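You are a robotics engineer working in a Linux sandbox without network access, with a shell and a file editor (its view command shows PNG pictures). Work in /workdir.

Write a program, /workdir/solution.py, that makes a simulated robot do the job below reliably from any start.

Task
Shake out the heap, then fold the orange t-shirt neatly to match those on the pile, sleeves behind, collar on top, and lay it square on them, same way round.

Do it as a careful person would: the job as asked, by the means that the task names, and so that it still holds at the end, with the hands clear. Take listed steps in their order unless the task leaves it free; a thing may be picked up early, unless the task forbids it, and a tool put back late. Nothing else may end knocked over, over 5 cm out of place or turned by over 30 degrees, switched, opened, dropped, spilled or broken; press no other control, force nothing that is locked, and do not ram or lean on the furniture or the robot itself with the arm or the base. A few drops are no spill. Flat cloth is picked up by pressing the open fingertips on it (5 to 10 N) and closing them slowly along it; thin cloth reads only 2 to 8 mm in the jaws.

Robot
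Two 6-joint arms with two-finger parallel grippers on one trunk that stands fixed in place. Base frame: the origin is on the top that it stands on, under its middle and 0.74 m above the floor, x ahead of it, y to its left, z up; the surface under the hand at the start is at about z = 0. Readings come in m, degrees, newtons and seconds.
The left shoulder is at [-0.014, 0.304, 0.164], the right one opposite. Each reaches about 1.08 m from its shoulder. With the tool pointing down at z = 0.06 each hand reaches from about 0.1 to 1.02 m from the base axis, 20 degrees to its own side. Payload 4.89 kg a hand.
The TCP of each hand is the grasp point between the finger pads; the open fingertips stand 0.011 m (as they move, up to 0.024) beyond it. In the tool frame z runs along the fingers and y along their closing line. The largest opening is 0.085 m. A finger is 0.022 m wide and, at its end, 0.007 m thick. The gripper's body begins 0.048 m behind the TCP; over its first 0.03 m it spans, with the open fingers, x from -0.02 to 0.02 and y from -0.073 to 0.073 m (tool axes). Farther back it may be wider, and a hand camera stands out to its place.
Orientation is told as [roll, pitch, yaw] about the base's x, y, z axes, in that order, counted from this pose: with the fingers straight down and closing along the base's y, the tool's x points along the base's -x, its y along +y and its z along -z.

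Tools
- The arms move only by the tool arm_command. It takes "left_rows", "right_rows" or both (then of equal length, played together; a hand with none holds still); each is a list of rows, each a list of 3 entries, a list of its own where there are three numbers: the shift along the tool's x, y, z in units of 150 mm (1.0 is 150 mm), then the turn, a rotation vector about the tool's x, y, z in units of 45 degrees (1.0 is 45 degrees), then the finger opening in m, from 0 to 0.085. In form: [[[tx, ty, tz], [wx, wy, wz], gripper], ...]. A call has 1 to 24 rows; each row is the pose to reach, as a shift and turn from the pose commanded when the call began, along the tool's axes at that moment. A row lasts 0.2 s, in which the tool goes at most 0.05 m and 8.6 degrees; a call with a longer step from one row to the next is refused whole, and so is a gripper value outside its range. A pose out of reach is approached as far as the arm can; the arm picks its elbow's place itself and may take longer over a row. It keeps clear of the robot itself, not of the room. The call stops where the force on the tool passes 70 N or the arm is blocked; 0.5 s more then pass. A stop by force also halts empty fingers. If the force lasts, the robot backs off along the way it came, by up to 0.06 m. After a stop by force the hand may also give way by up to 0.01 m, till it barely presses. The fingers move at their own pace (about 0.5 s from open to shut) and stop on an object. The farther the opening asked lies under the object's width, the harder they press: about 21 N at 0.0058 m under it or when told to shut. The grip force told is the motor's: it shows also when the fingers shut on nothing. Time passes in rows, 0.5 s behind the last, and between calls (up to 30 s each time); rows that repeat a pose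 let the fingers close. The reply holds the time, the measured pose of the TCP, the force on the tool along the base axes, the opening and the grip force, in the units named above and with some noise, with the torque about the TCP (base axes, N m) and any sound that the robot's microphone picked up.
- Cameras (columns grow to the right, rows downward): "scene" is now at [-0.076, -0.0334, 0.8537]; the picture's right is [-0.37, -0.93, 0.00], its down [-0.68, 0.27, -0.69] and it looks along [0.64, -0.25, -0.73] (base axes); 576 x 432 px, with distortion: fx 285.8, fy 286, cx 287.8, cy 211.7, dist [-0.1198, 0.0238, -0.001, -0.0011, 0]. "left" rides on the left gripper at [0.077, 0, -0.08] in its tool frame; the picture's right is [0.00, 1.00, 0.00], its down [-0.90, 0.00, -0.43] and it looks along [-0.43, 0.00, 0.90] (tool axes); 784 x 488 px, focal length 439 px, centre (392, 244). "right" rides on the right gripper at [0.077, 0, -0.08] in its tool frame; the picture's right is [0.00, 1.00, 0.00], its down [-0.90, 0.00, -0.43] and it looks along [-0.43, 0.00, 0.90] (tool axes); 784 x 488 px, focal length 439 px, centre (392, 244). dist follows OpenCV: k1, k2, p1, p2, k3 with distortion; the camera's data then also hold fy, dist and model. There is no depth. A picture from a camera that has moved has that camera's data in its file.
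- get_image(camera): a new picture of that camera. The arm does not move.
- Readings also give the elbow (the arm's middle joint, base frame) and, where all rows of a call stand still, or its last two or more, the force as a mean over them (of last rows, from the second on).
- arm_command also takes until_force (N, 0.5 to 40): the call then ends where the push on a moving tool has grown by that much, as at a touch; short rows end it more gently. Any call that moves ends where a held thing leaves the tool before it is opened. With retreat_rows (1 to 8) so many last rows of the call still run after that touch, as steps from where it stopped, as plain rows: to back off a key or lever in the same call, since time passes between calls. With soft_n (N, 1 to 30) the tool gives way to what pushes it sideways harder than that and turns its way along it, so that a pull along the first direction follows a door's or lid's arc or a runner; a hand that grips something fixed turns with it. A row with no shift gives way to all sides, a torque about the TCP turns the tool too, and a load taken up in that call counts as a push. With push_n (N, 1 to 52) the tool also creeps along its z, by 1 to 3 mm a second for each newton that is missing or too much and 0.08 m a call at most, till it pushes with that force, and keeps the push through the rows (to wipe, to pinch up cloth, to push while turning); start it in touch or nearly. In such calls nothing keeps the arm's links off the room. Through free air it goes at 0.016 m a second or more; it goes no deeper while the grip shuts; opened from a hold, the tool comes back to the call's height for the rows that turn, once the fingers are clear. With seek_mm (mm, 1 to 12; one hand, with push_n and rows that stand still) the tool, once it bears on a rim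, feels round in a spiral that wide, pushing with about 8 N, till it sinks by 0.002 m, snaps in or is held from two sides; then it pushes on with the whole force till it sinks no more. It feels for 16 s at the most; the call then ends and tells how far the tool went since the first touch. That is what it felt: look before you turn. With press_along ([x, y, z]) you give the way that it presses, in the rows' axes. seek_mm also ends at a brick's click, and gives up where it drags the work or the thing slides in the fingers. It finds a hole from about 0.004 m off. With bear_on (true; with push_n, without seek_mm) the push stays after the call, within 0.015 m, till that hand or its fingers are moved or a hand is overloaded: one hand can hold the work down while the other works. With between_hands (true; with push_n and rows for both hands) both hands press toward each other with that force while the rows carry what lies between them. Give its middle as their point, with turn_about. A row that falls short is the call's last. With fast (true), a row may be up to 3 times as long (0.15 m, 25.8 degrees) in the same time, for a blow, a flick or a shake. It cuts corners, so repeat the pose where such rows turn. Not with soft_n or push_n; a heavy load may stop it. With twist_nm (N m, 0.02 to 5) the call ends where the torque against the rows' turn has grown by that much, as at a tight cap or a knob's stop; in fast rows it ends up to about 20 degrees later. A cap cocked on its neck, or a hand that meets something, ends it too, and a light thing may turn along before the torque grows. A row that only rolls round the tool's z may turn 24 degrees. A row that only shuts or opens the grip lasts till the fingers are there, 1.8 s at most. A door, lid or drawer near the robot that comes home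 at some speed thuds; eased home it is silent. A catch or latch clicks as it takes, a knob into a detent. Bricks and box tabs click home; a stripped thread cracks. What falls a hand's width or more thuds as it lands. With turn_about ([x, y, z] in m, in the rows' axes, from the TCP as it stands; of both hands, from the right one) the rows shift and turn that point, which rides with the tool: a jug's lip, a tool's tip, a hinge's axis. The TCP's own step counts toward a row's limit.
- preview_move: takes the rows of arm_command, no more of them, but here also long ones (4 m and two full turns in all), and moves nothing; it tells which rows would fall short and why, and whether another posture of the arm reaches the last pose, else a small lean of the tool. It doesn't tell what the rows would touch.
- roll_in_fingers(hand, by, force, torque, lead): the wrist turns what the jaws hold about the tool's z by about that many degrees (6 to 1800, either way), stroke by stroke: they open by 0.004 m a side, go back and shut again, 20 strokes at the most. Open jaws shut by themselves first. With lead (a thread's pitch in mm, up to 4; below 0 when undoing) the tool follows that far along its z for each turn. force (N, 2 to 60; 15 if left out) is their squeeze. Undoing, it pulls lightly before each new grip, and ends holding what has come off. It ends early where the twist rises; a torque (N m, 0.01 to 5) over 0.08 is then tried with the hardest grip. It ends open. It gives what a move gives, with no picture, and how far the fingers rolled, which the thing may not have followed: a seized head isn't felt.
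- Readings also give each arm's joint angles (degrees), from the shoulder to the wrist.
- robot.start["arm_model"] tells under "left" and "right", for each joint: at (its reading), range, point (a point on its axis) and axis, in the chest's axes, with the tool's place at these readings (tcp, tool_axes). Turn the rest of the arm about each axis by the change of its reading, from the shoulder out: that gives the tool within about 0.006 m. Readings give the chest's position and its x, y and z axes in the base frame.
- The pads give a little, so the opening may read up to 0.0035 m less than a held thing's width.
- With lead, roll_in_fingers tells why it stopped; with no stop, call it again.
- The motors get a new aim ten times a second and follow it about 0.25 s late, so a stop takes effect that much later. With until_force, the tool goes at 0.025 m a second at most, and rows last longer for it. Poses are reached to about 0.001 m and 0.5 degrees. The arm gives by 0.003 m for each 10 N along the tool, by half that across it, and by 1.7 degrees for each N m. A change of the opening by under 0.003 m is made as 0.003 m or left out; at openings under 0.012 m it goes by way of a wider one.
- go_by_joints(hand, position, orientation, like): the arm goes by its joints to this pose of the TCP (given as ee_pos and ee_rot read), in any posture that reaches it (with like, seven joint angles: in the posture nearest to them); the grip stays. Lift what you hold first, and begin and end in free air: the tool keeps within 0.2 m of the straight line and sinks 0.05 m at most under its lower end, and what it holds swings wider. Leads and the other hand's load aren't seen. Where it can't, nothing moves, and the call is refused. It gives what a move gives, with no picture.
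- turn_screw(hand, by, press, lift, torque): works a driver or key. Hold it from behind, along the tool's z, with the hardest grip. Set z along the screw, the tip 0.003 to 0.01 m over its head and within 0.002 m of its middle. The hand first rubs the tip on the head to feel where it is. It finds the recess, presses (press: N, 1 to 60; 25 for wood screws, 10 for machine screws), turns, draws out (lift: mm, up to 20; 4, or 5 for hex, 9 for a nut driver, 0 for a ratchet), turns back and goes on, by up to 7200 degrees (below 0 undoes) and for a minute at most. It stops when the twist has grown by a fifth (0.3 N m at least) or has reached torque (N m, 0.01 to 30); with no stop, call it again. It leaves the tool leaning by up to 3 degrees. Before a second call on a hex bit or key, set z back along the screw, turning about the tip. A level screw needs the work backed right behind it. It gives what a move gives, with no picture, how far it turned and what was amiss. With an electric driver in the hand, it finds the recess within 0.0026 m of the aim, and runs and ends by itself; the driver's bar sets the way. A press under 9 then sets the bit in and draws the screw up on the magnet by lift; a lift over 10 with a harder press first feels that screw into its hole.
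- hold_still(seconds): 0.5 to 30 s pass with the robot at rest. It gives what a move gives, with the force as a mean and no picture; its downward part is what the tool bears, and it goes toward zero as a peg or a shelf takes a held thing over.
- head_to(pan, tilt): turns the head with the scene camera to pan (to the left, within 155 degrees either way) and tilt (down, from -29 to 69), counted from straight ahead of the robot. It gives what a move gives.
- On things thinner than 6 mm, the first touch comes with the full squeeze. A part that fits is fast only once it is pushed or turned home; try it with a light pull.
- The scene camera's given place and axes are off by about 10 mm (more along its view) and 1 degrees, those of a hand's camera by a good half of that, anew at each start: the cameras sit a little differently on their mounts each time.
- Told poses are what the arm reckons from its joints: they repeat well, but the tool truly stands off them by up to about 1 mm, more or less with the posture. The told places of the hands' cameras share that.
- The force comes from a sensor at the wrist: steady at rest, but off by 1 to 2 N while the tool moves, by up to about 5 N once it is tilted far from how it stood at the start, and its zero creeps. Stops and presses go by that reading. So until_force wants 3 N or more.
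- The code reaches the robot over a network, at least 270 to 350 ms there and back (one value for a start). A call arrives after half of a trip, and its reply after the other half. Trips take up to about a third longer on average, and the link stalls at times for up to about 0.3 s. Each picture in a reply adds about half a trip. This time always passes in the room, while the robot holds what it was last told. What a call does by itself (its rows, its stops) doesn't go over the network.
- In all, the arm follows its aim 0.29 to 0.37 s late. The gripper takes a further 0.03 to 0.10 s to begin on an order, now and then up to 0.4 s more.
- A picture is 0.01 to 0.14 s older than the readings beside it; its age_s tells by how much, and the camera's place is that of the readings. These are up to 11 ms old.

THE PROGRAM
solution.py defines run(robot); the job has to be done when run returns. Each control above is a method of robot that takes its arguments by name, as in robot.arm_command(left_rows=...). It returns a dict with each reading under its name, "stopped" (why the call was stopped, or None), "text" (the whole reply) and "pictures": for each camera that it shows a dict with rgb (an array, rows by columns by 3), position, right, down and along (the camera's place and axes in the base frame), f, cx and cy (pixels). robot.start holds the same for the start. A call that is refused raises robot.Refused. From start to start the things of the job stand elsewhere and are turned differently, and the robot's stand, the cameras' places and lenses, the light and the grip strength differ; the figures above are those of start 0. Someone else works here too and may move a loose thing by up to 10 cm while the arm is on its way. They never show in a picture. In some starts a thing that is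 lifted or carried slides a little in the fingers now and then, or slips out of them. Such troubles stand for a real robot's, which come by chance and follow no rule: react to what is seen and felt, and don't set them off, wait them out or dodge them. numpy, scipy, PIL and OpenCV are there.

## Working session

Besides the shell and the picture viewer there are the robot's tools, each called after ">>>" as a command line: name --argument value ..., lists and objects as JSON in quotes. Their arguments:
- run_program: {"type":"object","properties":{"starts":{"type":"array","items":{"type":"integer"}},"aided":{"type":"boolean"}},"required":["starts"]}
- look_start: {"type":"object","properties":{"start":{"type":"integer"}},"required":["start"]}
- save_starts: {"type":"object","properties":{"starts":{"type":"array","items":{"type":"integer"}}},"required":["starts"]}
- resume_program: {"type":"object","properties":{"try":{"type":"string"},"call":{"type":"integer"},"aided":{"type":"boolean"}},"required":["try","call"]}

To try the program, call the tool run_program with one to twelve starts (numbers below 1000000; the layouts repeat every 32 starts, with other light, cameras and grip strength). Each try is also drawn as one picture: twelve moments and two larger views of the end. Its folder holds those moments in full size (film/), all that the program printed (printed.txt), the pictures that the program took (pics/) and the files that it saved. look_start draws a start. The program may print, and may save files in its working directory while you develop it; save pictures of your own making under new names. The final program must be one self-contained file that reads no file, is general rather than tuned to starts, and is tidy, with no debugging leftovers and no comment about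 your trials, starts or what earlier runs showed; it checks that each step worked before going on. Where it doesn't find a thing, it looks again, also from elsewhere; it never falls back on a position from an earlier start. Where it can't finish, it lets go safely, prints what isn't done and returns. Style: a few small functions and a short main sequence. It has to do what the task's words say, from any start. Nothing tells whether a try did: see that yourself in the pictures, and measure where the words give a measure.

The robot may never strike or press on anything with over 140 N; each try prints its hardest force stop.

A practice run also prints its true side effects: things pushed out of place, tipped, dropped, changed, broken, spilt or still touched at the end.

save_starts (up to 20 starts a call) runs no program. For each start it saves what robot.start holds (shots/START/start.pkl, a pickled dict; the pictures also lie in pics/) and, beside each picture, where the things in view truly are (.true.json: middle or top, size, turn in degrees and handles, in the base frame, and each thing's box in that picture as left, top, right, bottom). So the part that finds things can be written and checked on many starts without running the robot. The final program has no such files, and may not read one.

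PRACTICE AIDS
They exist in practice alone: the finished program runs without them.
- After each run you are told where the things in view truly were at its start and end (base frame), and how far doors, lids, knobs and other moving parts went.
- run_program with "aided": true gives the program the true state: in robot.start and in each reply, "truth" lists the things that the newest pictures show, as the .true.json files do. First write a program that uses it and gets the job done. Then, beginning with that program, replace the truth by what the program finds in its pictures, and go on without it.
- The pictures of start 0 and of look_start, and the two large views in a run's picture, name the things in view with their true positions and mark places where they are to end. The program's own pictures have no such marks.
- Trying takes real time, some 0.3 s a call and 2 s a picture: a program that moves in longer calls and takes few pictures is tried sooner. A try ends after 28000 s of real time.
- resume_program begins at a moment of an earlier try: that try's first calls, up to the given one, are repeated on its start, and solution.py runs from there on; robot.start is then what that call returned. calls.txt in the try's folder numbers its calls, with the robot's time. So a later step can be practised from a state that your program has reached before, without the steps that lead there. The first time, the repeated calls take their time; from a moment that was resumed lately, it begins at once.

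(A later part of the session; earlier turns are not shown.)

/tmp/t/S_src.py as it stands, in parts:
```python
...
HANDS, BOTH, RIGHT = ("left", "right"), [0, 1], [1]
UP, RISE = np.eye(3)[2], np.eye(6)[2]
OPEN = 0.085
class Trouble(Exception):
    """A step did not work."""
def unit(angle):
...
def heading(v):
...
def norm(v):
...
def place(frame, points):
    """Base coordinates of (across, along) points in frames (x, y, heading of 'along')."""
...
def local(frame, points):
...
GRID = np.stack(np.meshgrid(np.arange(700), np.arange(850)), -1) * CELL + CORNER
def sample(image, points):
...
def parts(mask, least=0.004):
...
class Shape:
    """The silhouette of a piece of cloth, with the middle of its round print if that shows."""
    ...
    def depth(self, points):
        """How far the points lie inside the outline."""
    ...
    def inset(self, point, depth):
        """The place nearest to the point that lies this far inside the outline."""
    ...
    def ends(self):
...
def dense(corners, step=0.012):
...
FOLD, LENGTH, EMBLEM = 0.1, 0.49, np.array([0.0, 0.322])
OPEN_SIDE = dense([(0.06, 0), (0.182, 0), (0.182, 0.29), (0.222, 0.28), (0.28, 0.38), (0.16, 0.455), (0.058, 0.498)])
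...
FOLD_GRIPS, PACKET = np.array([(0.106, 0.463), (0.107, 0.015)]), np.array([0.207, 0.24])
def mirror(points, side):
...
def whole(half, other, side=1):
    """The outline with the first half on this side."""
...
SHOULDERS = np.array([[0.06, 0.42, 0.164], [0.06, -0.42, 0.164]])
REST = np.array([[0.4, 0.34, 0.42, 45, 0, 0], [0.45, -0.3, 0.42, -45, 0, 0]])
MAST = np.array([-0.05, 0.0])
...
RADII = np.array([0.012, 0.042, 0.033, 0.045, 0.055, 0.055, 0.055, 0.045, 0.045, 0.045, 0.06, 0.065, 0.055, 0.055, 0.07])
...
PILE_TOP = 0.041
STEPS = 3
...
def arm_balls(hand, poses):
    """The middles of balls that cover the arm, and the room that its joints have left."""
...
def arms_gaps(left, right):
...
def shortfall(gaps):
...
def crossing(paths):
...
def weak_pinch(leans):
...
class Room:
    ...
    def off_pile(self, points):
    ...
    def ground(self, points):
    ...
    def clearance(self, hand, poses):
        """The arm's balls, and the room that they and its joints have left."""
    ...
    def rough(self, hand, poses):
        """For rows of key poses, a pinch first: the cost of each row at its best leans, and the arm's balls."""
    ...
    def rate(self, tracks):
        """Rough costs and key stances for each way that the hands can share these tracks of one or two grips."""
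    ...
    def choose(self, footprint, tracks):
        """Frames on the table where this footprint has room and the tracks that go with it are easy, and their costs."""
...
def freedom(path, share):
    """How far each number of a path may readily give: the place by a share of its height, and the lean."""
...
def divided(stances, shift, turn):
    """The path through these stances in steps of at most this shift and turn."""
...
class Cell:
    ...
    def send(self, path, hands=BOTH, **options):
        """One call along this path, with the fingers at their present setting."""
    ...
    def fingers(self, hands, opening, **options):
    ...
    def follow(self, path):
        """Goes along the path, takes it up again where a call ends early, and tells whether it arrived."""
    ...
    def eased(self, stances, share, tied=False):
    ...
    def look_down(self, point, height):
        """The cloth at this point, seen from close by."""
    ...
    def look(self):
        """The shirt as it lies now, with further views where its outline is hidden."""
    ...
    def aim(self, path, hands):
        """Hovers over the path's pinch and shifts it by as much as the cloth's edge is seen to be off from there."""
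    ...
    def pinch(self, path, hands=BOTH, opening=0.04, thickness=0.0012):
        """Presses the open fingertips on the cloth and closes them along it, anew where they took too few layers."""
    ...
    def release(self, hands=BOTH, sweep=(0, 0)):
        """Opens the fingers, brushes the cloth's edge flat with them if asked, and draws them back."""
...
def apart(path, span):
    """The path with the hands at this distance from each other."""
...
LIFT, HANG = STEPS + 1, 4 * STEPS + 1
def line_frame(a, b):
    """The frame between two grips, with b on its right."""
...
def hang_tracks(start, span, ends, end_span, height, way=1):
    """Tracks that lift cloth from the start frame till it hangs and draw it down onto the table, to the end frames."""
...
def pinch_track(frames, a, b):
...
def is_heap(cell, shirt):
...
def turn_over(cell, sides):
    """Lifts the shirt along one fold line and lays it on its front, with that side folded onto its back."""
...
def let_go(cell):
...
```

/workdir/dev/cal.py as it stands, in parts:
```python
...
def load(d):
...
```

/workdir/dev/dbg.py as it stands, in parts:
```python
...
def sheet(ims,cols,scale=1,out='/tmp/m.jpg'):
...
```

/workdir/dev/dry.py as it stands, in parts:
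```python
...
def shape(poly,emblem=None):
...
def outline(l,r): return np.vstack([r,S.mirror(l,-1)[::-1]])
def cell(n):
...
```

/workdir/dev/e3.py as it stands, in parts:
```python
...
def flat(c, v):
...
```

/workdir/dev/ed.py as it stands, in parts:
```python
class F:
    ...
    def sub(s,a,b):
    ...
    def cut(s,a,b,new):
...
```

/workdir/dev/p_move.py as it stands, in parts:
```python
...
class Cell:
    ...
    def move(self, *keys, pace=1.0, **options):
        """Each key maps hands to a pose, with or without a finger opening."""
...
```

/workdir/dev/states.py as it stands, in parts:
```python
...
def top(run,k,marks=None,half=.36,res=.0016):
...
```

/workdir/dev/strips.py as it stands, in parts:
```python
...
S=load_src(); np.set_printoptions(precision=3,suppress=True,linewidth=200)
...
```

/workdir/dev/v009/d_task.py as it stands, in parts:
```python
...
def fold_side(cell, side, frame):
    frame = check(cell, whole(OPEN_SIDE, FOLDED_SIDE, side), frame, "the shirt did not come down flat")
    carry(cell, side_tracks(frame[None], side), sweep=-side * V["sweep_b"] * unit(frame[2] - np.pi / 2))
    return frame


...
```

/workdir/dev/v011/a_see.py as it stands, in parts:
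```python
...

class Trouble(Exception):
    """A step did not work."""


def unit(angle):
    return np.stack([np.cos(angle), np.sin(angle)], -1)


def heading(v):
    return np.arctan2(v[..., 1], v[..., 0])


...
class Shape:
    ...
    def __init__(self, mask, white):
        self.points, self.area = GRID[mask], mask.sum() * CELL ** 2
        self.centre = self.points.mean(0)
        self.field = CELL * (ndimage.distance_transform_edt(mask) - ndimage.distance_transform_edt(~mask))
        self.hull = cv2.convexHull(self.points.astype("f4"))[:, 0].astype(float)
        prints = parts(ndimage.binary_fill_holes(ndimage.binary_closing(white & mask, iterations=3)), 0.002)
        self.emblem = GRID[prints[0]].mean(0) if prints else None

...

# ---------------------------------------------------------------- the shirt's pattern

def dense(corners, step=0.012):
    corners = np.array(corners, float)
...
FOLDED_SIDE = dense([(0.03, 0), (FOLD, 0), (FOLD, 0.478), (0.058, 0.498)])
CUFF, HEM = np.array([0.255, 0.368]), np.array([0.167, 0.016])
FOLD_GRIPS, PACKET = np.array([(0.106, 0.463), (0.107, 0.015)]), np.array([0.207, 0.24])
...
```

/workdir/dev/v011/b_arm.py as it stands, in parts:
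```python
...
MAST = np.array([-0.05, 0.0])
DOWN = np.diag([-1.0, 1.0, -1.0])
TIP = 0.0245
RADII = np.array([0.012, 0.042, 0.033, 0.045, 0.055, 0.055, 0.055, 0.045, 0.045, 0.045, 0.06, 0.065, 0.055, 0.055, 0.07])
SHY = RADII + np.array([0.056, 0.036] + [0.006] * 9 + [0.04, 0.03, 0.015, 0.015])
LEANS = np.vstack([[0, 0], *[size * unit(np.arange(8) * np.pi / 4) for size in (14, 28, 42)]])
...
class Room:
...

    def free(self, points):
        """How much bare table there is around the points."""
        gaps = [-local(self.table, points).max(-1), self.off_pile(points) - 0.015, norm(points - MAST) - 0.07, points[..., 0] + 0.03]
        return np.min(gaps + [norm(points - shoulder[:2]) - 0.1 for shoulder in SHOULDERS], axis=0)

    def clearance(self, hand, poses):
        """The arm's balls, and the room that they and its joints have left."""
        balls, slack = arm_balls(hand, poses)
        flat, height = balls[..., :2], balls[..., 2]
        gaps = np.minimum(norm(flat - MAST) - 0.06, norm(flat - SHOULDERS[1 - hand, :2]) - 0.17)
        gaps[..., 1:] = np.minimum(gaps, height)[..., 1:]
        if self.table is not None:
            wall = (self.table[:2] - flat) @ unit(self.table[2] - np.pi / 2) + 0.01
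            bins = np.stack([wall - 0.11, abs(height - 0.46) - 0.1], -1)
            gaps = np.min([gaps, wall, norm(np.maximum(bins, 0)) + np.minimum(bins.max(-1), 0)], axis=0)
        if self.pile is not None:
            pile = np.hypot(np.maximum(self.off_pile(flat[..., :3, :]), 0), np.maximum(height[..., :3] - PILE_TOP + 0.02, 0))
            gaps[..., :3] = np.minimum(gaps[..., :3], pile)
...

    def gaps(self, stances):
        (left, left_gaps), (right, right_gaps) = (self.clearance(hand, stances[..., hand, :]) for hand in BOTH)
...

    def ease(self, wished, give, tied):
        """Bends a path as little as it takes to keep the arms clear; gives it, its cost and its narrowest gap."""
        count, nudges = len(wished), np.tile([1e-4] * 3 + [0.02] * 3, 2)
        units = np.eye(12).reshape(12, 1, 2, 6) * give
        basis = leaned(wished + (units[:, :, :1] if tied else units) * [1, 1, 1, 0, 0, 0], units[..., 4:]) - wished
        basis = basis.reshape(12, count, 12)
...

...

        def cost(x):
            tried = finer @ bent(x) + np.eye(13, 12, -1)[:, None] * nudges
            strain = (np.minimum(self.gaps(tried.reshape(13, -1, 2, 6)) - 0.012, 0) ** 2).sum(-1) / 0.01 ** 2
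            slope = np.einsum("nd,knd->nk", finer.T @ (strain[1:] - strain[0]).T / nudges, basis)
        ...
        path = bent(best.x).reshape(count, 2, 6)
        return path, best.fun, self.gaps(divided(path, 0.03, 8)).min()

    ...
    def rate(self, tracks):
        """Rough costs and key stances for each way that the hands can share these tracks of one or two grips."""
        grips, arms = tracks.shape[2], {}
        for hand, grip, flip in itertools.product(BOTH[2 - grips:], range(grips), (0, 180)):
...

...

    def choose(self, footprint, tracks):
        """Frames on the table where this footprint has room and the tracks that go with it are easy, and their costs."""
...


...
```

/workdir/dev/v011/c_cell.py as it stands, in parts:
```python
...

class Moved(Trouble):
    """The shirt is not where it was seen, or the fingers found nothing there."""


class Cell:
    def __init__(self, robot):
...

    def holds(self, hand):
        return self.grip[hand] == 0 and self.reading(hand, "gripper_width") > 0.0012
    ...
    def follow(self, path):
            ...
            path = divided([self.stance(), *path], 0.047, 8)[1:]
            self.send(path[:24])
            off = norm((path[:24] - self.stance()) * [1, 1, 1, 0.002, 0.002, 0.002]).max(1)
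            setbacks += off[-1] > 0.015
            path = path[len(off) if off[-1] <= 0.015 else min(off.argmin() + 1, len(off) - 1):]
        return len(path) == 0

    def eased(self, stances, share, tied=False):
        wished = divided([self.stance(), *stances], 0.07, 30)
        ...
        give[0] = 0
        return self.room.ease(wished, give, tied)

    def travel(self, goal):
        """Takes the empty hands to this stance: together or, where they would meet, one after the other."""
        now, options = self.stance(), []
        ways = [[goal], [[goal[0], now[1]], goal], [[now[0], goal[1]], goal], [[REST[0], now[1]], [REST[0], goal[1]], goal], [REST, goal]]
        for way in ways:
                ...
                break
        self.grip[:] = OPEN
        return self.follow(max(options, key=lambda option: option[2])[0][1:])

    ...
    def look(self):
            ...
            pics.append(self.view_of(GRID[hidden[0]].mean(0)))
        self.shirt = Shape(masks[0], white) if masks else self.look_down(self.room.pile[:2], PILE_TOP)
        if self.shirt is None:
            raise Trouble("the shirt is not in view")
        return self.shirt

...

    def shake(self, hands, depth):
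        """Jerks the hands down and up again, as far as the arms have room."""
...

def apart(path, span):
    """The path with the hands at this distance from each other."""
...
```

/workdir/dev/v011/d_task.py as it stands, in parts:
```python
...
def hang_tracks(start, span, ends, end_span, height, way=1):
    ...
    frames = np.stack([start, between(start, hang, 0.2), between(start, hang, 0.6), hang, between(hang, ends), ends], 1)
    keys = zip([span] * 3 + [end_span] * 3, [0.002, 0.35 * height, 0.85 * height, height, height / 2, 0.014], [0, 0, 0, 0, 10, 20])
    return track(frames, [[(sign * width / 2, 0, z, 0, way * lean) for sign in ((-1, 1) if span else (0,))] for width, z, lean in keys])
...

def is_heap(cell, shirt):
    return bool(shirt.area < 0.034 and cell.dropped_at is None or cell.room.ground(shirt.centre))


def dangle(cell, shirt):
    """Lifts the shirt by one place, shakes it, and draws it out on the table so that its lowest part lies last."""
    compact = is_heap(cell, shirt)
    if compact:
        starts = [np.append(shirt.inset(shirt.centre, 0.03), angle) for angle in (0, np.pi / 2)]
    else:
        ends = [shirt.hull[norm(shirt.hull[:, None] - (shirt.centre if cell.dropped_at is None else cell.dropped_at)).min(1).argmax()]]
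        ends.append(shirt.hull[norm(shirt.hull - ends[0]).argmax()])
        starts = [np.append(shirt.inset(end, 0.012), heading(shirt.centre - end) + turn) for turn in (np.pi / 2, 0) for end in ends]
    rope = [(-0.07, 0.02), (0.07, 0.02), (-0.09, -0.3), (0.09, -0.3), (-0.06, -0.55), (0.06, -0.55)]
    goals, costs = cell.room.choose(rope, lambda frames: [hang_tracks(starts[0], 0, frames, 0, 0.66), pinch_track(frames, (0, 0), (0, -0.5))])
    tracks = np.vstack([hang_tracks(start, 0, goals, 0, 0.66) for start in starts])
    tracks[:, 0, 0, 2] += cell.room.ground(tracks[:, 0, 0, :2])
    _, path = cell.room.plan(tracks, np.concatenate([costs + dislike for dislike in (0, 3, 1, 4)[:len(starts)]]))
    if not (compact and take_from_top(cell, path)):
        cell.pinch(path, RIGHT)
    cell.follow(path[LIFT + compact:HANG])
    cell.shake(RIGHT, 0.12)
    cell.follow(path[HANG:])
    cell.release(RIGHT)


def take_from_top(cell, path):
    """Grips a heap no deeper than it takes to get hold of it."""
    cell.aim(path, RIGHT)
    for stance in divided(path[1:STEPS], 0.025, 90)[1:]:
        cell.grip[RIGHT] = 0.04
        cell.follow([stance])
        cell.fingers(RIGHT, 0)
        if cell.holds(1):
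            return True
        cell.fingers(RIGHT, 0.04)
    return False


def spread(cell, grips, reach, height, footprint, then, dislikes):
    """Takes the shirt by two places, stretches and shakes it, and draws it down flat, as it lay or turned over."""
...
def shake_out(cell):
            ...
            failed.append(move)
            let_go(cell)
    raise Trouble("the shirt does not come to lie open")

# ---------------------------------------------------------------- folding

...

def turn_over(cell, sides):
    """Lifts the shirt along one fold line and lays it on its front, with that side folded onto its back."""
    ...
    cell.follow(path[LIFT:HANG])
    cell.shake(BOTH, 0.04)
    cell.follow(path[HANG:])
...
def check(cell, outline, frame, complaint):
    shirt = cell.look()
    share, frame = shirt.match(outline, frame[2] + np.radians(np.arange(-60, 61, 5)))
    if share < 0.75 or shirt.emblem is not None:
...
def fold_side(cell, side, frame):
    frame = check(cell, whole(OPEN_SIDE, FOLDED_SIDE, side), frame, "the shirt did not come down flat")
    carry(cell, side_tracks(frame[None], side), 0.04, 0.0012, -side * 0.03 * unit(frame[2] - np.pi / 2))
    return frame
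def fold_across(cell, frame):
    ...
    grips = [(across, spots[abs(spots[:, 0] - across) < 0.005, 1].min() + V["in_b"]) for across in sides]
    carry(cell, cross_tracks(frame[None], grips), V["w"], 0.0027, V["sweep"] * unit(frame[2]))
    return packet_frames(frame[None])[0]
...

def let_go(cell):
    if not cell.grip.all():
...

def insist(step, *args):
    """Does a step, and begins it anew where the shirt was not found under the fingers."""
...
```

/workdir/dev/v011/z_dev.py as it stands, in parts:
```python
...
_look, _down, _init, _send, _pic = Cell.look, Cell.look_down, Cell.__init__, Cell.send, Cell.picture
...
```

```bash
cd /workdir; cat > /tmp/n3.py <<'E'
import sys; sys.path.insert(0,'/workdir/dev')
from states import *
import pickle
SHOULDER=S.dense([(0,.48),(.03,.483),(.055,.495),(.07,.485),(.152,.455)],.006)
SLEEVE=S.dense([(.16,.452),(.28,.378),(.222,.28)])
TOP=S.whole(np.vstack([SHOULDER,SLEEVE]),SHOULDER)
from scipy import optimize
def match(self, outline, headings,tol=.006):
    spots = self.centre + np.stack(np.meshgrid(*[np.arange(-0.15, 0.151, 0.012)] * 2), -1).reshape(-1, 2)
    frames = np.vstack([np.c_[spots - S.place([0, 0, angle], [(0,.3)]), np.full(len(spots), angle)] for angle in headings])
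    normals = np.gradient(outline, axis=0)[:, ::-1] * [1, -1]
    normals *= (0.012 * np.sign(normals[:, 0] @ outline[:, 0]) / S.norm(normals))[:, None]
    inner, outer = (S.sample(self.field, S.place(frames, (outline + k * normals)[::2])) for k in (-1, 1))
    frame = frames[((inner > 0) & (outer < 0)).sum(1).argmax()]
    for scale in (0.01, 0.004):
        frame = optimize.least_squares(lambda f: self.depth(S.place(f, outline)), frame, loss="cauchy", f_scale=scale).x
    return np.mean(abs(self.depth(S.place(frame, outline))) < tol), frame
R=[]
import time
for f in sorted(glob.glob('runs/011_start*/view*.pkl')+glob.glob('runs/009_start*/view*.pkl')+glob.glob('runs/007_start*/view*.pkl')):
    run=f.split('/')[1]; k=int(f[-6:-4])
    if not glob.glob(f'runs/{run}/top{k:02d}_look.png') or k<3: continue
    v=pickle.load(open(f,'rb'))
    if v['mask'] is None: continue
    s=shape(v)
    if not .07<s.area<.18: continue
    t=time.time()
    sh,fr,side=max([(*match(s,S.mirror(TOP,side),np.radians(np.arange(0,360,4))),side) for side in (1,-1)],key=lambda x:x[0])
    R.append((sh,run,k,fr,side))
print(len(R),time.time()-t); R.sort(key=lambda r:-r[0]); pickle.dump(R,open('/tmp/R.pkl','wb'))
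ims=[]
for sh,run,k,fr,side in R[:80]:
    def marks(s,out,to,v):
        cv2.polylines(out,[to(S.place(fr,S.mirror(TOP,side)))],False,(0,0,255),2); return f'{sh:.2f}'
    ims.append(top(run,k,marks))
sheet(ims,10,.44)
E
python3 /tmp/n3.py
```

```text
82 0.6193397045135498
```

View /tmp/m.jpg

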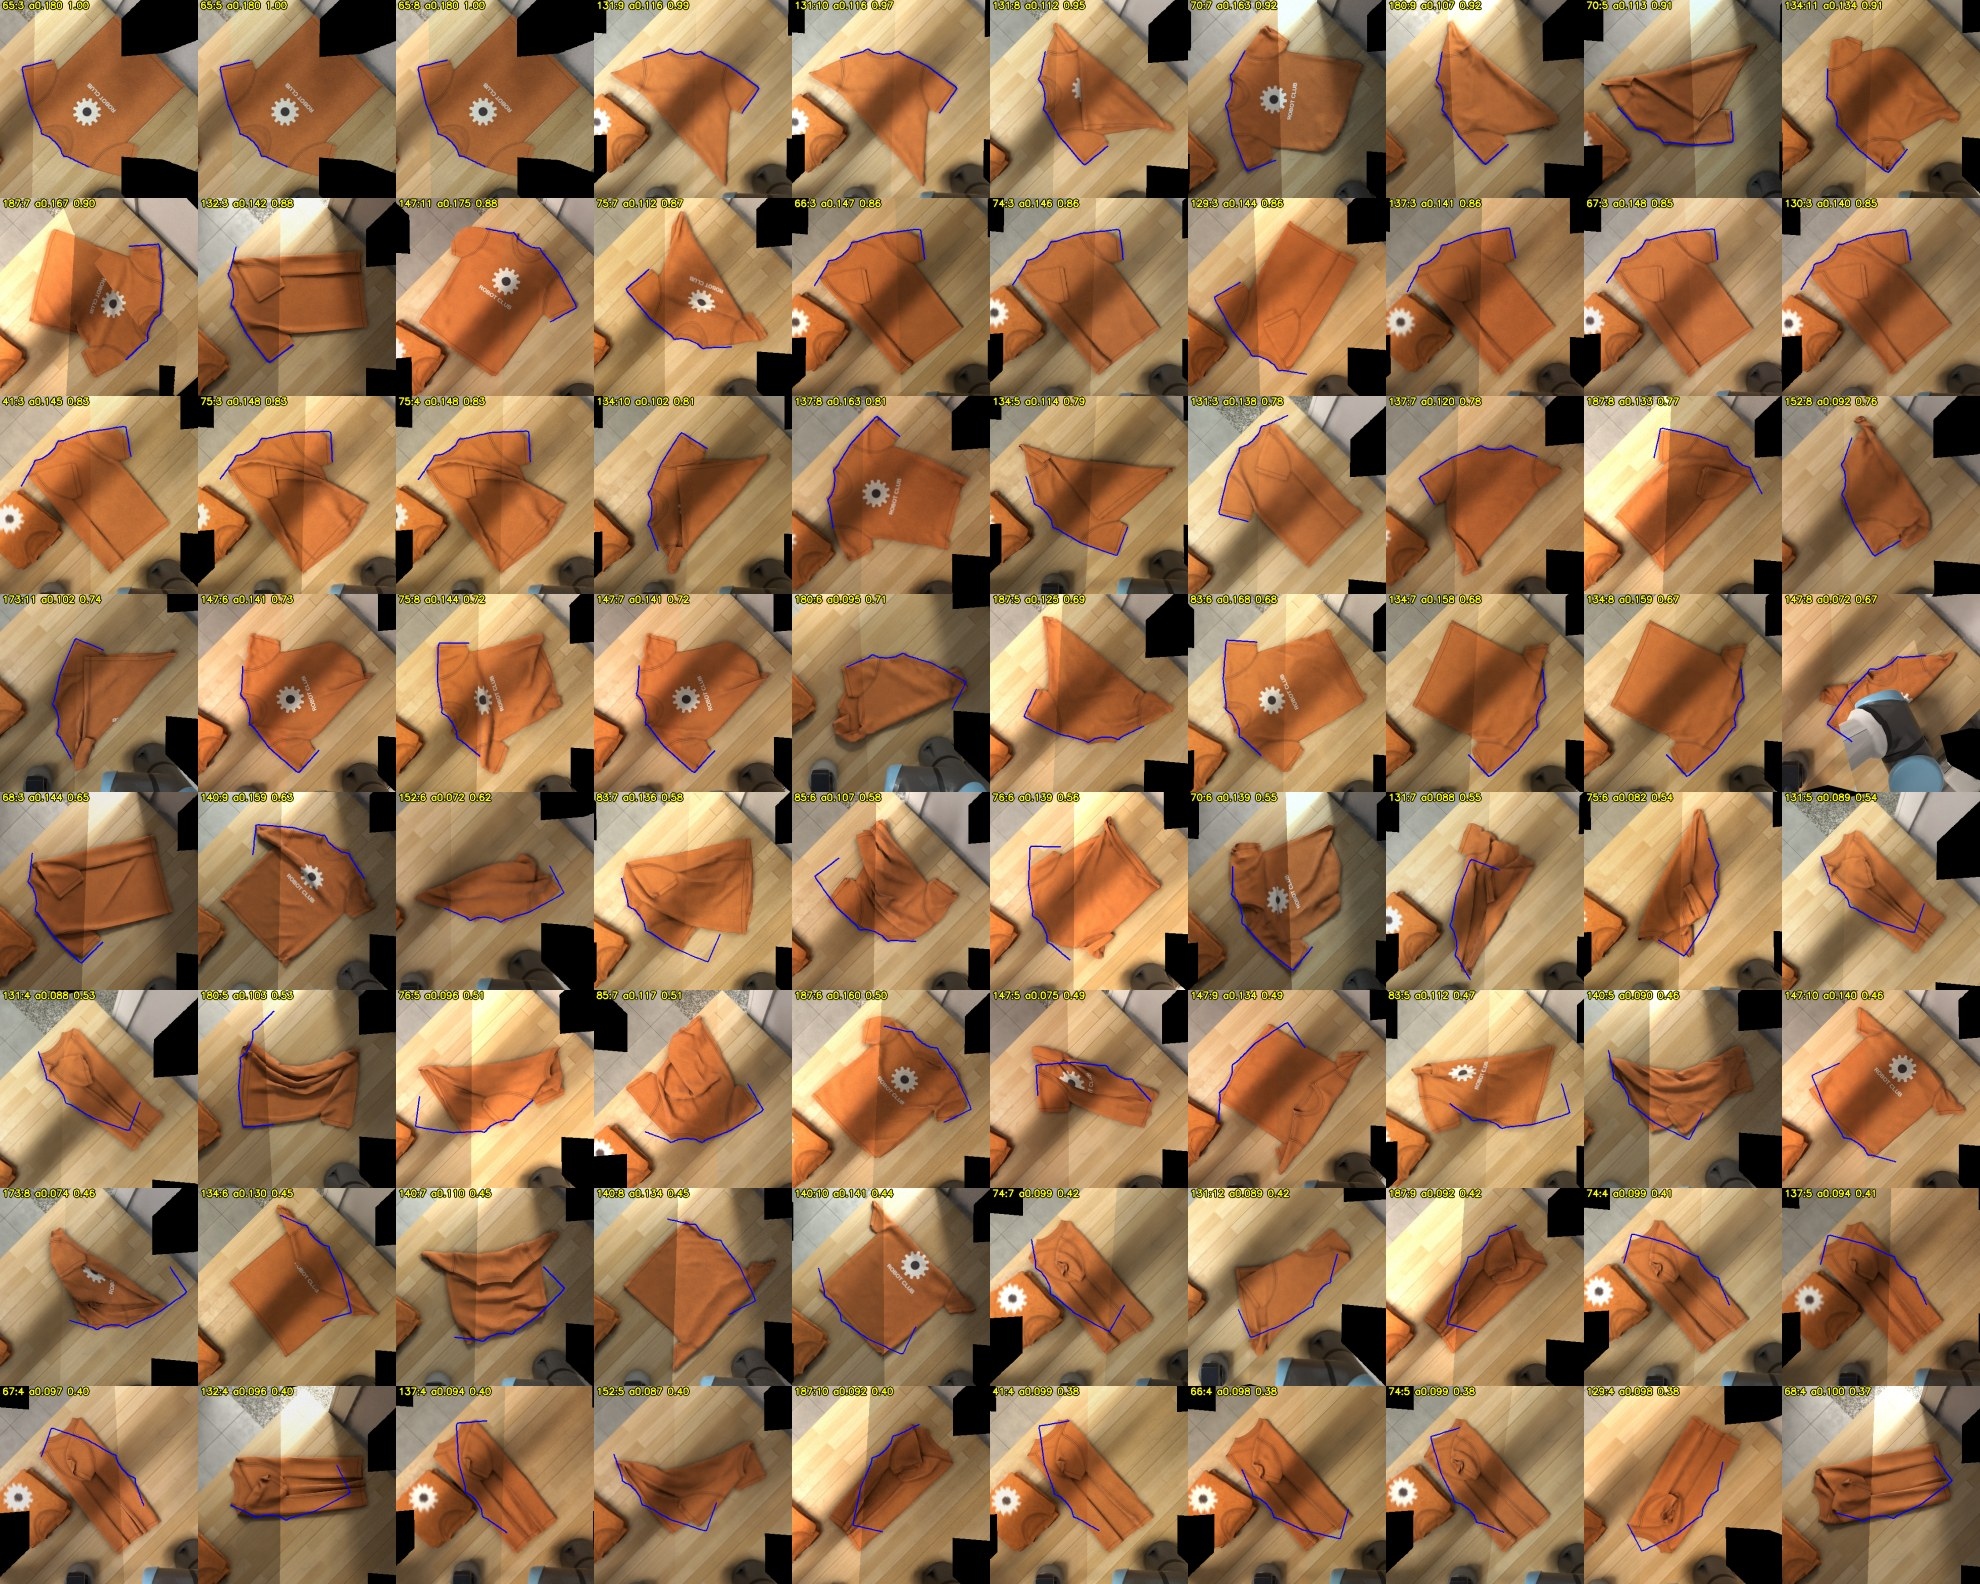

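```bash
cd /workdir; cat dev/ed.py; grep -E "choose|plan" runs/011_start137/log.txt | head -8 | cut -c1-200; cat > /tmp/e1.py <<'E'
import sys; sys.path.insert(0,'/workdir/dev')
from ed import F
a=F('a_see')
a.sub('''class Trouble(Exception):
    """A step did not work."""
''','''class Trouble(Exception):
    """A step did not work."""


class Cramped(Trouble):
    """The arms have no room for a move, so it was not begun."""


class Moved(Trouble):
    """The shirt is not where it was seen, or the fingers found nothing there."""
''')
a.sub('''        prints = parts(''','''        self.white = GRID[ndimage.binary_opening(white & (self.field > 0.006))]
        prints = parts(''')
a.cut('    def match(self','\n\n# ---------------------------------------------------------------- the shirt','''    def match(self, outline, near=None, within=0.012):
        """The share of the outline that can be laid on the shape's own, and the frame that does it."""
        headings = np.radians(np.arange(0, 360, 4)) if near is None else near + np.radians(np.arange(-60, 61, 4))
        spots = self.centre + np.stack(np.meshgrid(*[np.arange(-0.15, 0.151, 0.012)] * 2), -1).reshape(-1, 2)
        frames = np.vstack([np.c_[spots - 0.28 * unit(angle), np.full(len(spots), angle)] for angle in headings])
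        normals = np.gradient(outline, axis=0)[:, ::-1] * [1, -1]
        normals *= ((within + 0.006) * np.sign(normals[:, 0] @ outline[:, 0]) / norm(normals))[:, None]
        inner, outer = (sample(self.field, place(frames, (outline + k * normals)[::2])) for k in (-1, 1))
        frame = frames[((inner > 0) & (outer < 0)).sum(1).argmax()]
        for scale in (1.6 * within, 0.5 * within):
            frame = optimize.least_squares(lambda f: self.depth(place(f, outline)), frame, loss="cauchy", f_scale=scale).x
        return np.mean(abs(self.depth(place(frame, outline))) < within), frame
''')
a.sub('''CUFF, HEM = ''','''SHOULDER = dense([(0, 0.48), (0.03, 0.483), (0.055, 0.495), (0.07, 0.485), (0.152, 0.455)], 0.006)
SLEEVE = dense([(0.16, 0.452), (0.28, 0.378), (0.222, 0.28)])
BODY = np.vstack([dense([(0, 0), (0.182, 0), (0.182, 0.2)]), SHOULDER[-6::-2]])
CUFF, HEM = ''')
b=F('b_arm')
b.sub('RADII = np.array([0.012,','RADII = np.array([0.03,').sub('np.array([0.056, 0.036]','np.array([0.038, 0.036]')
b.sub('''DOWN = np''','''POSTS = np.c_[np.vstack([SHOULDERS[:, :2], MAST]), np.zeros(3)]
DOWN = np''')
b.cut('    def free(self','    def clearance','''    def inside(self, points):
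        """How far the points lie from the table's edges; it reaches at least to behind the right arm's foot."""
        spots = local(self.table, points)
        return np.minimum(-spots.max(-1), spots[..., 1] - local(self.table, POSTS[1, :2])[1] + 0.08)

    def free(self, points):
        """How much bare table there is around the points."""
        posts = (norm(points[..., None, :] - POSTS[:, :2]) - [0.1, 0.1, 0.07]).min(-1)
        return np.min([self.inside(points), self.off_pile(points) - 0.015, posts, points[..., 0] + 0.03], axis=0)

''')
b.sub('np.maximum(self.off_pile(flat[..., :3, :]), 0), np.maximum(height[..., :3] - PILE_TOP + 0.02, 0))','np.maximum(self.off_pile(flat[..., :3, :]) - 0.02, 0), np.maximum(height[..., :3] - PILE_TOP + 0.025, 0))')
b.cut('    def gaps(self','        count, nudges','''    def curtain(self, left, right, load):
        """How far cloth that hangs from the loaded hands stays from the arms and the table's edges."""
        a, b = ((left, right)[hand][..., :1, :] for hand in (load[0], load[-1]))
        off = np.concatenate([left[..., 6:, :], right[..., 6:, :], POSTS + 0 * a], -2) - a
        share = np.clip((off * (b - a))[..., :2].sum(-1) / (norm((b - a)[..., :2]) ** 2 + 1e-9), 0, 1)
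        off -= share[..., None] * (b - a)
        gaps = np.hypot(norm(off[..., :2]), np.maximum(off[..., 2], 0)) - np.r_[RADII[6:], RADII[6:], 0.08, 0.08, 0.05]
        gaps = np.concatenate([gaps, self.inside(a[..., :2]), self.inside(b[..., :2])], -1)
        return (gaps - 0.02 + np.maximum(0.16 - a[..., 2], 0)) / 2

    def gaps(self, stances, load=()):
        (left, left_gaps), (right, right_gaps) = (self.clearance(hand, stances[..., hand, :]) for hand in BOTH)
        cloth = [self.curtain(left, right, load)] if load else []
        return np.concatenate([left_gaps, right_gaps, arms_gaps(left, right), *cloth], -1)

    def ease(self, wished, give, load=()):
        """Bends a path as little as it takes to keep the arms clear; gives it, its cost and its narrowest gap."""
''')
b.sub('(units[:, :, :1] if tied else units)','(units[:, :, :1] if load == BOTH else units)')
b.sub('self.gaps(tried.reshape(13, -1, 2, 6))','self.gaps(tried.reshape(13, -1, 2, 6), load)').sub('self.gaps(divided(path, 0.03, 8)).min()','self.gaps(divided(path, 0.03, 8), load).min()')
b.cut('        grips, arms = tracks','    def choose','''        load, arms = BOTH[2 - tracks.shape[2]:], {}
        for hand, grip, flip in itertools.product(load, range(len(load)), (0, 180)):
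            poses = tracks[:, :, grip].copy()
            roll = poses[..., 3] + flip - np.degrees(heading(poses[..., :2] - SHOULDERS[hand, :2])) + 20 * (2 * hand - 1)
            poses[..., 3] += flip - 360 * np.round(roll.mean(1) / 360)[:, None]
            arms[hand, grip, flip] = poses, *self.rough(hand, poses)
        if load == BOTH:
            pairs = [(arms[0, g, a], arms[1, 1 - g, b]) for g, a, b in itertools.product((0, 1), (0, 180), (0, 180))]
        else:
            idle = 0 * tracks[:, :, 0] + REST[0]
            pairs = [((idle, 0, arm_balls(0, idle)[0]), arm) for arm in arms.values()]
        costs = [a[1] + b[1] + (0.5 * shortfall(arms_gaps(a[2], b[2])) + shortfall(self.curtain(a[2], b[2], load))).sum(1) for a, b in pairs]
        stances = np.array([np.stack([a[0], b[0]], 2) for a, b in pairs])
        return costs + crossing(stances) + (np.ptp(tracks[:, :, 0, 3], axis=1) / 90) ** 3, stances

    def plan(self, tracks, extra=0):
        """The easiest of these tracks: its number, and its path from over the pinch on, with STEPS stances to each key."""
        costs, ways = self.rate(tracks)
        extra, options = extra + 0 * costs, []
        for way in zip(*np.unravel_index(np.argsort(costs + extra, axis=None)[:12], costs.shape)):
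            keys = np.vstack([ways[way][:1] + 0.13 * RISE, ways[way]])
            wished = np.vstack([*(np.linspace(a, b, STEPS, endpoint=False) for a, b in zip(keys, keys[1:])), keys[-1:]])
            give = freedom(wished, 0.12)
            give[STEPS] *= [0, 0, 0, 0, 1, 0]
            give[4 * STEPS:, :, :3] *= 0.3
            path, cost, gap = self.ease(wished, give, BOTH[2 - tracks.shape[2]:])
            cost = cost / 10 - 200 * min(gap, 0) + crossing(path) + weak_pinch(path[STEPS, :, 4:]).sum()
            options += [(cost + extra[way], way[1], path)] * bool(gap > -0.012)
            if cost < 0.8:
                break
        if not options:
            raise Cramped("the arms cannot make that move")
        return min(options, key=lambda option: option[0])[1:]

''')
c=F('c_cell')
c.cut('class Moved','class Cell','')
c.sub('''            self.send(path[:24])
''','''            self.send(path[:24])
            if not all(map(self.holds, self.load())):
                raise Trouble("the shirt slipped from the fingers")
''')
c.sub('''    def holds(self''','''    def load(self):
        return [hand for hand in BOTH if self.grip[hand] == 0]

    def holds(self''')
c.sub('def eased(self, stances, share, tied=False):','def eased(self, stances, share):').sub('return self.room.ease(wished, give, tied)','return self.room.ease(wished, give, self.load())')
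c.sub('''        now, options = self.stance(), []
''','''        now, options, self.grip[:] = self.stance(), [], OPEN
''').sub('''        self.grip[:] = OPEN
        return self.follow''','        return self.follow')
c.sub('''        self.shirt = Shape(masks[0], white) if masks else self.look_down(self.room.pile[:2], PILE_TOP)
        if self.shirt is None:
            raise Trouble("the shirt is not in view")
''','''        if not masks and (self.dropped_at is None or self.room.off_pile(self.dropped_at).min() > 0.05):
            raise Trouble("the shirt is not in view")
        self.shirt = Shape(masks[0], white) if masks else self.look_down(self.room.pile[:2], PILE_TOP)
''')
c.cut('    def shake','def apart','''    def let_go(self):
        """Lowers whatever the hands still hold toward the middle of the table, and opens them."""
        self.grip[[hand for hand in self.load() if not self.holds(hand)]] = OPEN
        load, goal = self.load(), np.array([self.stance()] * 2)
        if load and goal[0, load, 2].max() > 0.08:
            middle = GRID.reshape(-1, 2)[self.room.free(GRID).argmax()]
            goal[:, :, :2] += 0.7 * (middle - goal[0, load, :2].mean(0))
            goal[1, load, 2] = 0.06
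            self.follow(self.eased(goal, 0.15)[0][1:])
        if load:
            self.release(load)

    def shake(self, depth):
        """Jerks the loaded hands down and up again, as far as the arms have room."""
        dips = self.stance() - np.linspace(0, depth, 5)[:, None, None] * RISE
        low = dips[np.cumprod(self.room.gaps(dips[1:]).min(-1) > -0.005).sum()]
        self.send([low, dips[0], low, dips[0], dips[0]], self.load(), fast=True)

    def stretch(self, path, limit):
        """Draws the hands apart till the cloth is taut; gives the path with the hands that far apart."""
        self.send(divided(self.eased(apart(self.stance()[None], limit), 0.03)[0], 0.047, 8)[1:25], until_force=3)
        span = norm(np.subtract(*self.stance()[:, :2])) - (0.015 if self.state["stopped"] else 0)
        return self.eased(apart(path, span), 0.03)[0][1:]


''')
d=F('d_task')
d.sub('''    keys = zip([span] * 3 + [end_span] * 3,''','''    keys = zip([span] * 3 + [end_span] * 3,''')
d.cut('def is_heap','# ---------------------------------------------------------------- folding','''def is_heap(cell, shirt):
    return bool(shirt.area < 0.034 and cell.dropped_at is None or cell.room.ground(shirt.centre))


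def dangle(cell, shirt):
    """Lifts the shirt by one place, shakes it, and draws it out on the table so that its lowest part lies last."""
    compact = is_heap(cell, shirt)
    places = [shirt.inset(shirt.centre, 0.03)]
    if not compact:
        end = shirt.hull[norm(shirt.hull[:, None] - (shirt.centre if cell.dropped_at is None else cell.dropped_at)).min(1).argmax()]
        places = [shirt.inset(tip, 0.012) for tip in (end, shirt.hull[norm(shirt.hull - end).argmax()])] + places
    starts = [np.append(spot, heading(shirt.centre - spot) + turn) for spot in places for turn in (np.pi / 2, 0)]
    rope = [(-0.07, 0.02), (0.07, 0.02), (-0.09, -0.3), (0.09, -0.3), (-0.06, -0.55), (0.06, -0.55)]
    goals, costs = cell.room.choose(rope, lambda frames: [hang_tracks(starts[0], 0, frames, 0, 0.64), pinch_track(frames, (0, 0), (0, -0.5))])
    tracks = np.vstack([hang_tracks(start, 0, goals, 0, 0.64) for start in starts])
    tracks[:, 0, 0, 2] += cell.room.ground(tracks[:, 0, 0, :2])
    _, path = cell.room.plan(tracks, np.concatenate([costs + dislike for dislike in (0, 1, 3, 4, 9, 9)[:len(starts)]]))
    if not (compact and take_from_top(cell, path)):
        cell.pinch(path, RIGHT)
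    cell.follow(path[LIFT + compact:HANG])
    cell.shake(0.12)
    cell.follow(path[HANG:])
    cell.release(RIGHT)


def take_from_top(cell, path):
    """Grips a heap no deeper than it takes to get hold of it."""
    cell.aim(path, RIGHT)
    for stance in divided(path[1:STEPS], 0.025, 90)[1:]:
        cell.grip[RIGHT] = 0.04
        cell.follow([stance])
        cell.fingers(RIGHT, 0)
        if cell.holds(1):
            return True
        cell.fingers(RIGHT, 0.04)
    return False


def spread(cell, grips, reach, height, footprint, then, dislikes):
    """Takes the shirt by two places, stretches and shakes it, and draws it down flat, as it lay or turned over."""
    start, span = line_frame(*grips), norm(grips[1] - grips[0])
    options = []
    for way, dislike in zip((1, -1), dislikes):
        def tracks(frames):
            return [hang_tracks(start, span, frames, max(reach, span), height, way), pinch_track(frames, *mirror(then, way))]
        goals, costs = cell.room.choose(mirror(footprint, way), tracks)
        options.append((tracks(goals)[0], costs + dislike))
    _, path = cell.room.plan(*map(np.concatenate, zip(*options)))
    slack = apart(path[STEPS:HANG], span * np.maximum(1 - path[STEPS:HANG, 0, 2:3], 0.92))
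    rise = cell.room.ease(slack, freedom(slack, 0.06), BOTH)[0]
    cell.pinch(path)
    cell.follow(rise[1:])
    path = cell.stretch(path[HANG - 1:], max(reach, span))
    cell.follow(path[:1])
    cell.shake(0.1)
    cell.follow(path[1:])
    cell.release()


def grips_at(shirt, tips):
    """Grips near two tips, ordered so that the cloth lies behind their frame, and whether that kept their order."""
    order = 1 if local(line_frame(*tips), shirt.centre)[1] < 0 else -1
    return np.array([shirt.inset(tip, 0.012) for tip in tips])[::order], order


def spread_by_ends(cell, shirt):
    footprint = [(-0.29, 0), (0.29, 0), (-0.22, -0.2), (0.22, -0.2), (-0.12, -0.35), (0.12, -0.35)]
    spread(cell, grips_at(shirt, shirt.ends())[0], 0.58, 0.42, footprint, [(-0.13, -0.3), (0.13, -0.3)], (0, 0))


def spread_by_shoulders(cell, shirt, frame):
    """Lets the shirt hang as from a hanger, so that its front and back fall into line, and lays it down with its print up."""
    grips = grips_at(shirt, place(frame, SHOULDER_GRIPS))[0]
    footprint = [(-0.21, 0), (0.21, 0), (-0.06, 0.04), (0.06, 0.04), (-0.185, -0.45), (0.185, -0.45)]
    face_up = (norm(local(frame, shirt.white) - EMBLEM) < 0.07).sum() > 10
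    then = FOLD_GRIPS - [FOLD, SHOULDER_GRIPS[0, 1]]
    spread(cell, grips, norm(grips[1] - grips[0]) + 0.01, 0.47, footprint, then, (0, 12) if face_up else (12, 0))


def spread_by_side(cell, shirt):
    """Takes a cuff and the hem's corner below it, and lays the shirt down with its print up."""
    grips, side = grips_at(shirt, shirt.side()[0])
    held = line_frame(CUFF, HEM)
    footprint = mirror(local(held, [(0.28, 0.38), (0.182, 0), (0.058, 0.498), (-0.14, 0.465), (-0.182, 0.3), (-0.182, 0)]), side)
    then = mirror(local(held, FOLD_GRIPS), side)
    spread(cell, grips, norm(CUFF - HEM) + 0.03, 0.5, footprint, then, (0, 12) if len(shirt.white) > 30 else (12, 0))


def open_sides(shirt):
    """The sides that the fold can begin on, with their frames, if the shirt lies open with its print up."""
    if shirt.emblem is None or shirt.area < 0.15:
        return []
    fits = [(side, *shirt.match(outline)) for side in (-1, 1) for outline in (mirror(OPEN_SIDE, side), whole(BODY, BODY))]
    found = {side: frame for side, share, frame in fits if share > 0.8 and norm(local(frame, shirt.emblem) - EMBLEM) < 0.022
             and (abs(shirt.depth(place(frame, mirror(FOLD_GRIPS, side))) - 0.012) < 0.012).all()}
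    return list(found.items())


def find_shoulders(shirt):
    """The shirt's frame if its collar and both shoulders lie flat."""
    outlines = [whole(np.vstack([SHOULDER, SLEEVE]), SHOULDER, side) for side in (-1, 1)] + [whole(BODY, BODY)]
    share, frame = max((shirt.match(outline, within=0.006) for outline in outlines), key=lambda fit: fit[0])
    return frame if share > 0.62 and (shirt.depth(place(frame, SHOULDER_GRIPS)) > 0).all() else None


def useful_moves(shirt, done):
    """The moves that would open the shirt further, best first, after those done since it last hung by one tip."""
    last, moves = done[-1] if done else None, []
    if len(done) < 7 and shirt.area > 0.07:
        frame = find_shoulders(shirt)
        moves += [(spread_by_shoulders, frame)] * (frame is not None)
        moves += [(spread_by_side,)] * bool(shirt.side()[1] < (3.4 if shirt.area > 0.11 else 2.4) and last is not dangle)
        moves.sort(key=lambda move: move[0] is last and shirt.emblem is not None)
    if len(done) < 7 and (last is dangle or shirt.area > 0.13) and norm(np.subtract(*shirt.ends())) > 0.485:
        moves.append((spread_by_ends,))
    return moves + [(dangle,)]


def shake_out(cell):
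    """Works on the shirt till it lies open, then begins the fold; gives the side that is still open, and the frame."""
    done = []
    for _ in range(30):
        shirt = cell.look()
        sides, heap = open_sides(shirt), is_heap(cell, shirt)
        for move, *details in [(turn_over, sides)] * bool(sides) + useful_moves(shirt, done):
            try:
                result = move(cell, shirt, *details)
            except Cramped:
                continue
            except Trouble as trouble:
                print("looking again:", trouble)
                cell.let_go()
                break
            if move is turn_over:
                return result
            done = [] if heap else [dangle] if move is dangle else done + [move]
            break
    raise Trouble("the shirt does not come to lie open")


''')
d.sub('def turn_over(cell, sides):','def turn_over(cell, shirt, sides):').sub('cell.shake(BOTH, 0.04)','cell.shake(0.04)')
d.sub('frame[2] + np.radians(np.arange(-60, 61, 5)))','frame[2])')
d.sub('-side * 0.03 * unit','-side * V["sweep_b"] * unit')
d.cut('def let_go','def insist','')
d.sub('let_go(cell)','cell.let_go()')
E
python3 /tmp/e1.py; cat >> dev/v/y_var.py <<'E'
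E
cat > dev/v/y_var.py <<'E'


import os
try: _n = int(os.getcwd().split('start')[-1].split('_')[0])
except ValueError: _n = int(os.environ.get('N', 0))
V = dict(twist=90, lean=40, crease=.225, sweep=0, in_a=.022, in_b=.012, w=.04, end_z=.02, sweep_b=.022, cap=3000, attempts=3, open_a=.04)
SHOULDER_GRIPS = np.array([[(-.125, .452), (.125, .452)], [(-.15, .442), (.15, .442)]][_n // 32 % 2])
E
```

```text
class F:
    def __init__(s,n): s.p=f'/workdir/dev/v/{n}.py'; s.s=open(s.p).read()
    def sub(s,a,b):
        assert s.s.count(a)>=1,(s.p,a); s.s=s.s.replace(a,b); s.w(); return s
    def cut(s,a,b,new):
        i=s.s.index(a); j=s.s.index(b,i+1) if b else len(s.s); s.s=s.s[:i]+new+s.s[j:]; s.w(); return s
    def w(s): open(s.p,'w').write(s.s)
[   90   44 #19] choose ((6, 3), [2.358 2.072 3.287 2.852 2.428 2.286]) 
[   94   44 #19] choose ((6, 3), [3.579 4.489 4.63  4.755 3.762 4.879]) 
[   99   44 #19] plan (6, (19, 2, 6)) 
[  474  101 #38] plan (0, (16, 2, 6)) 
[  619  129 #50] !! plan the arms cannot make that move
[  627  134 #53] choose ((6, 3), [0. 0. 0. 0. 0. 0.]) 
[  627  134 #53] plan (0, (19, 2, 6)) 
[  889  167 #65] choose ((6, 3), [0. 0. 0. 0. 0. 0.]) 
```

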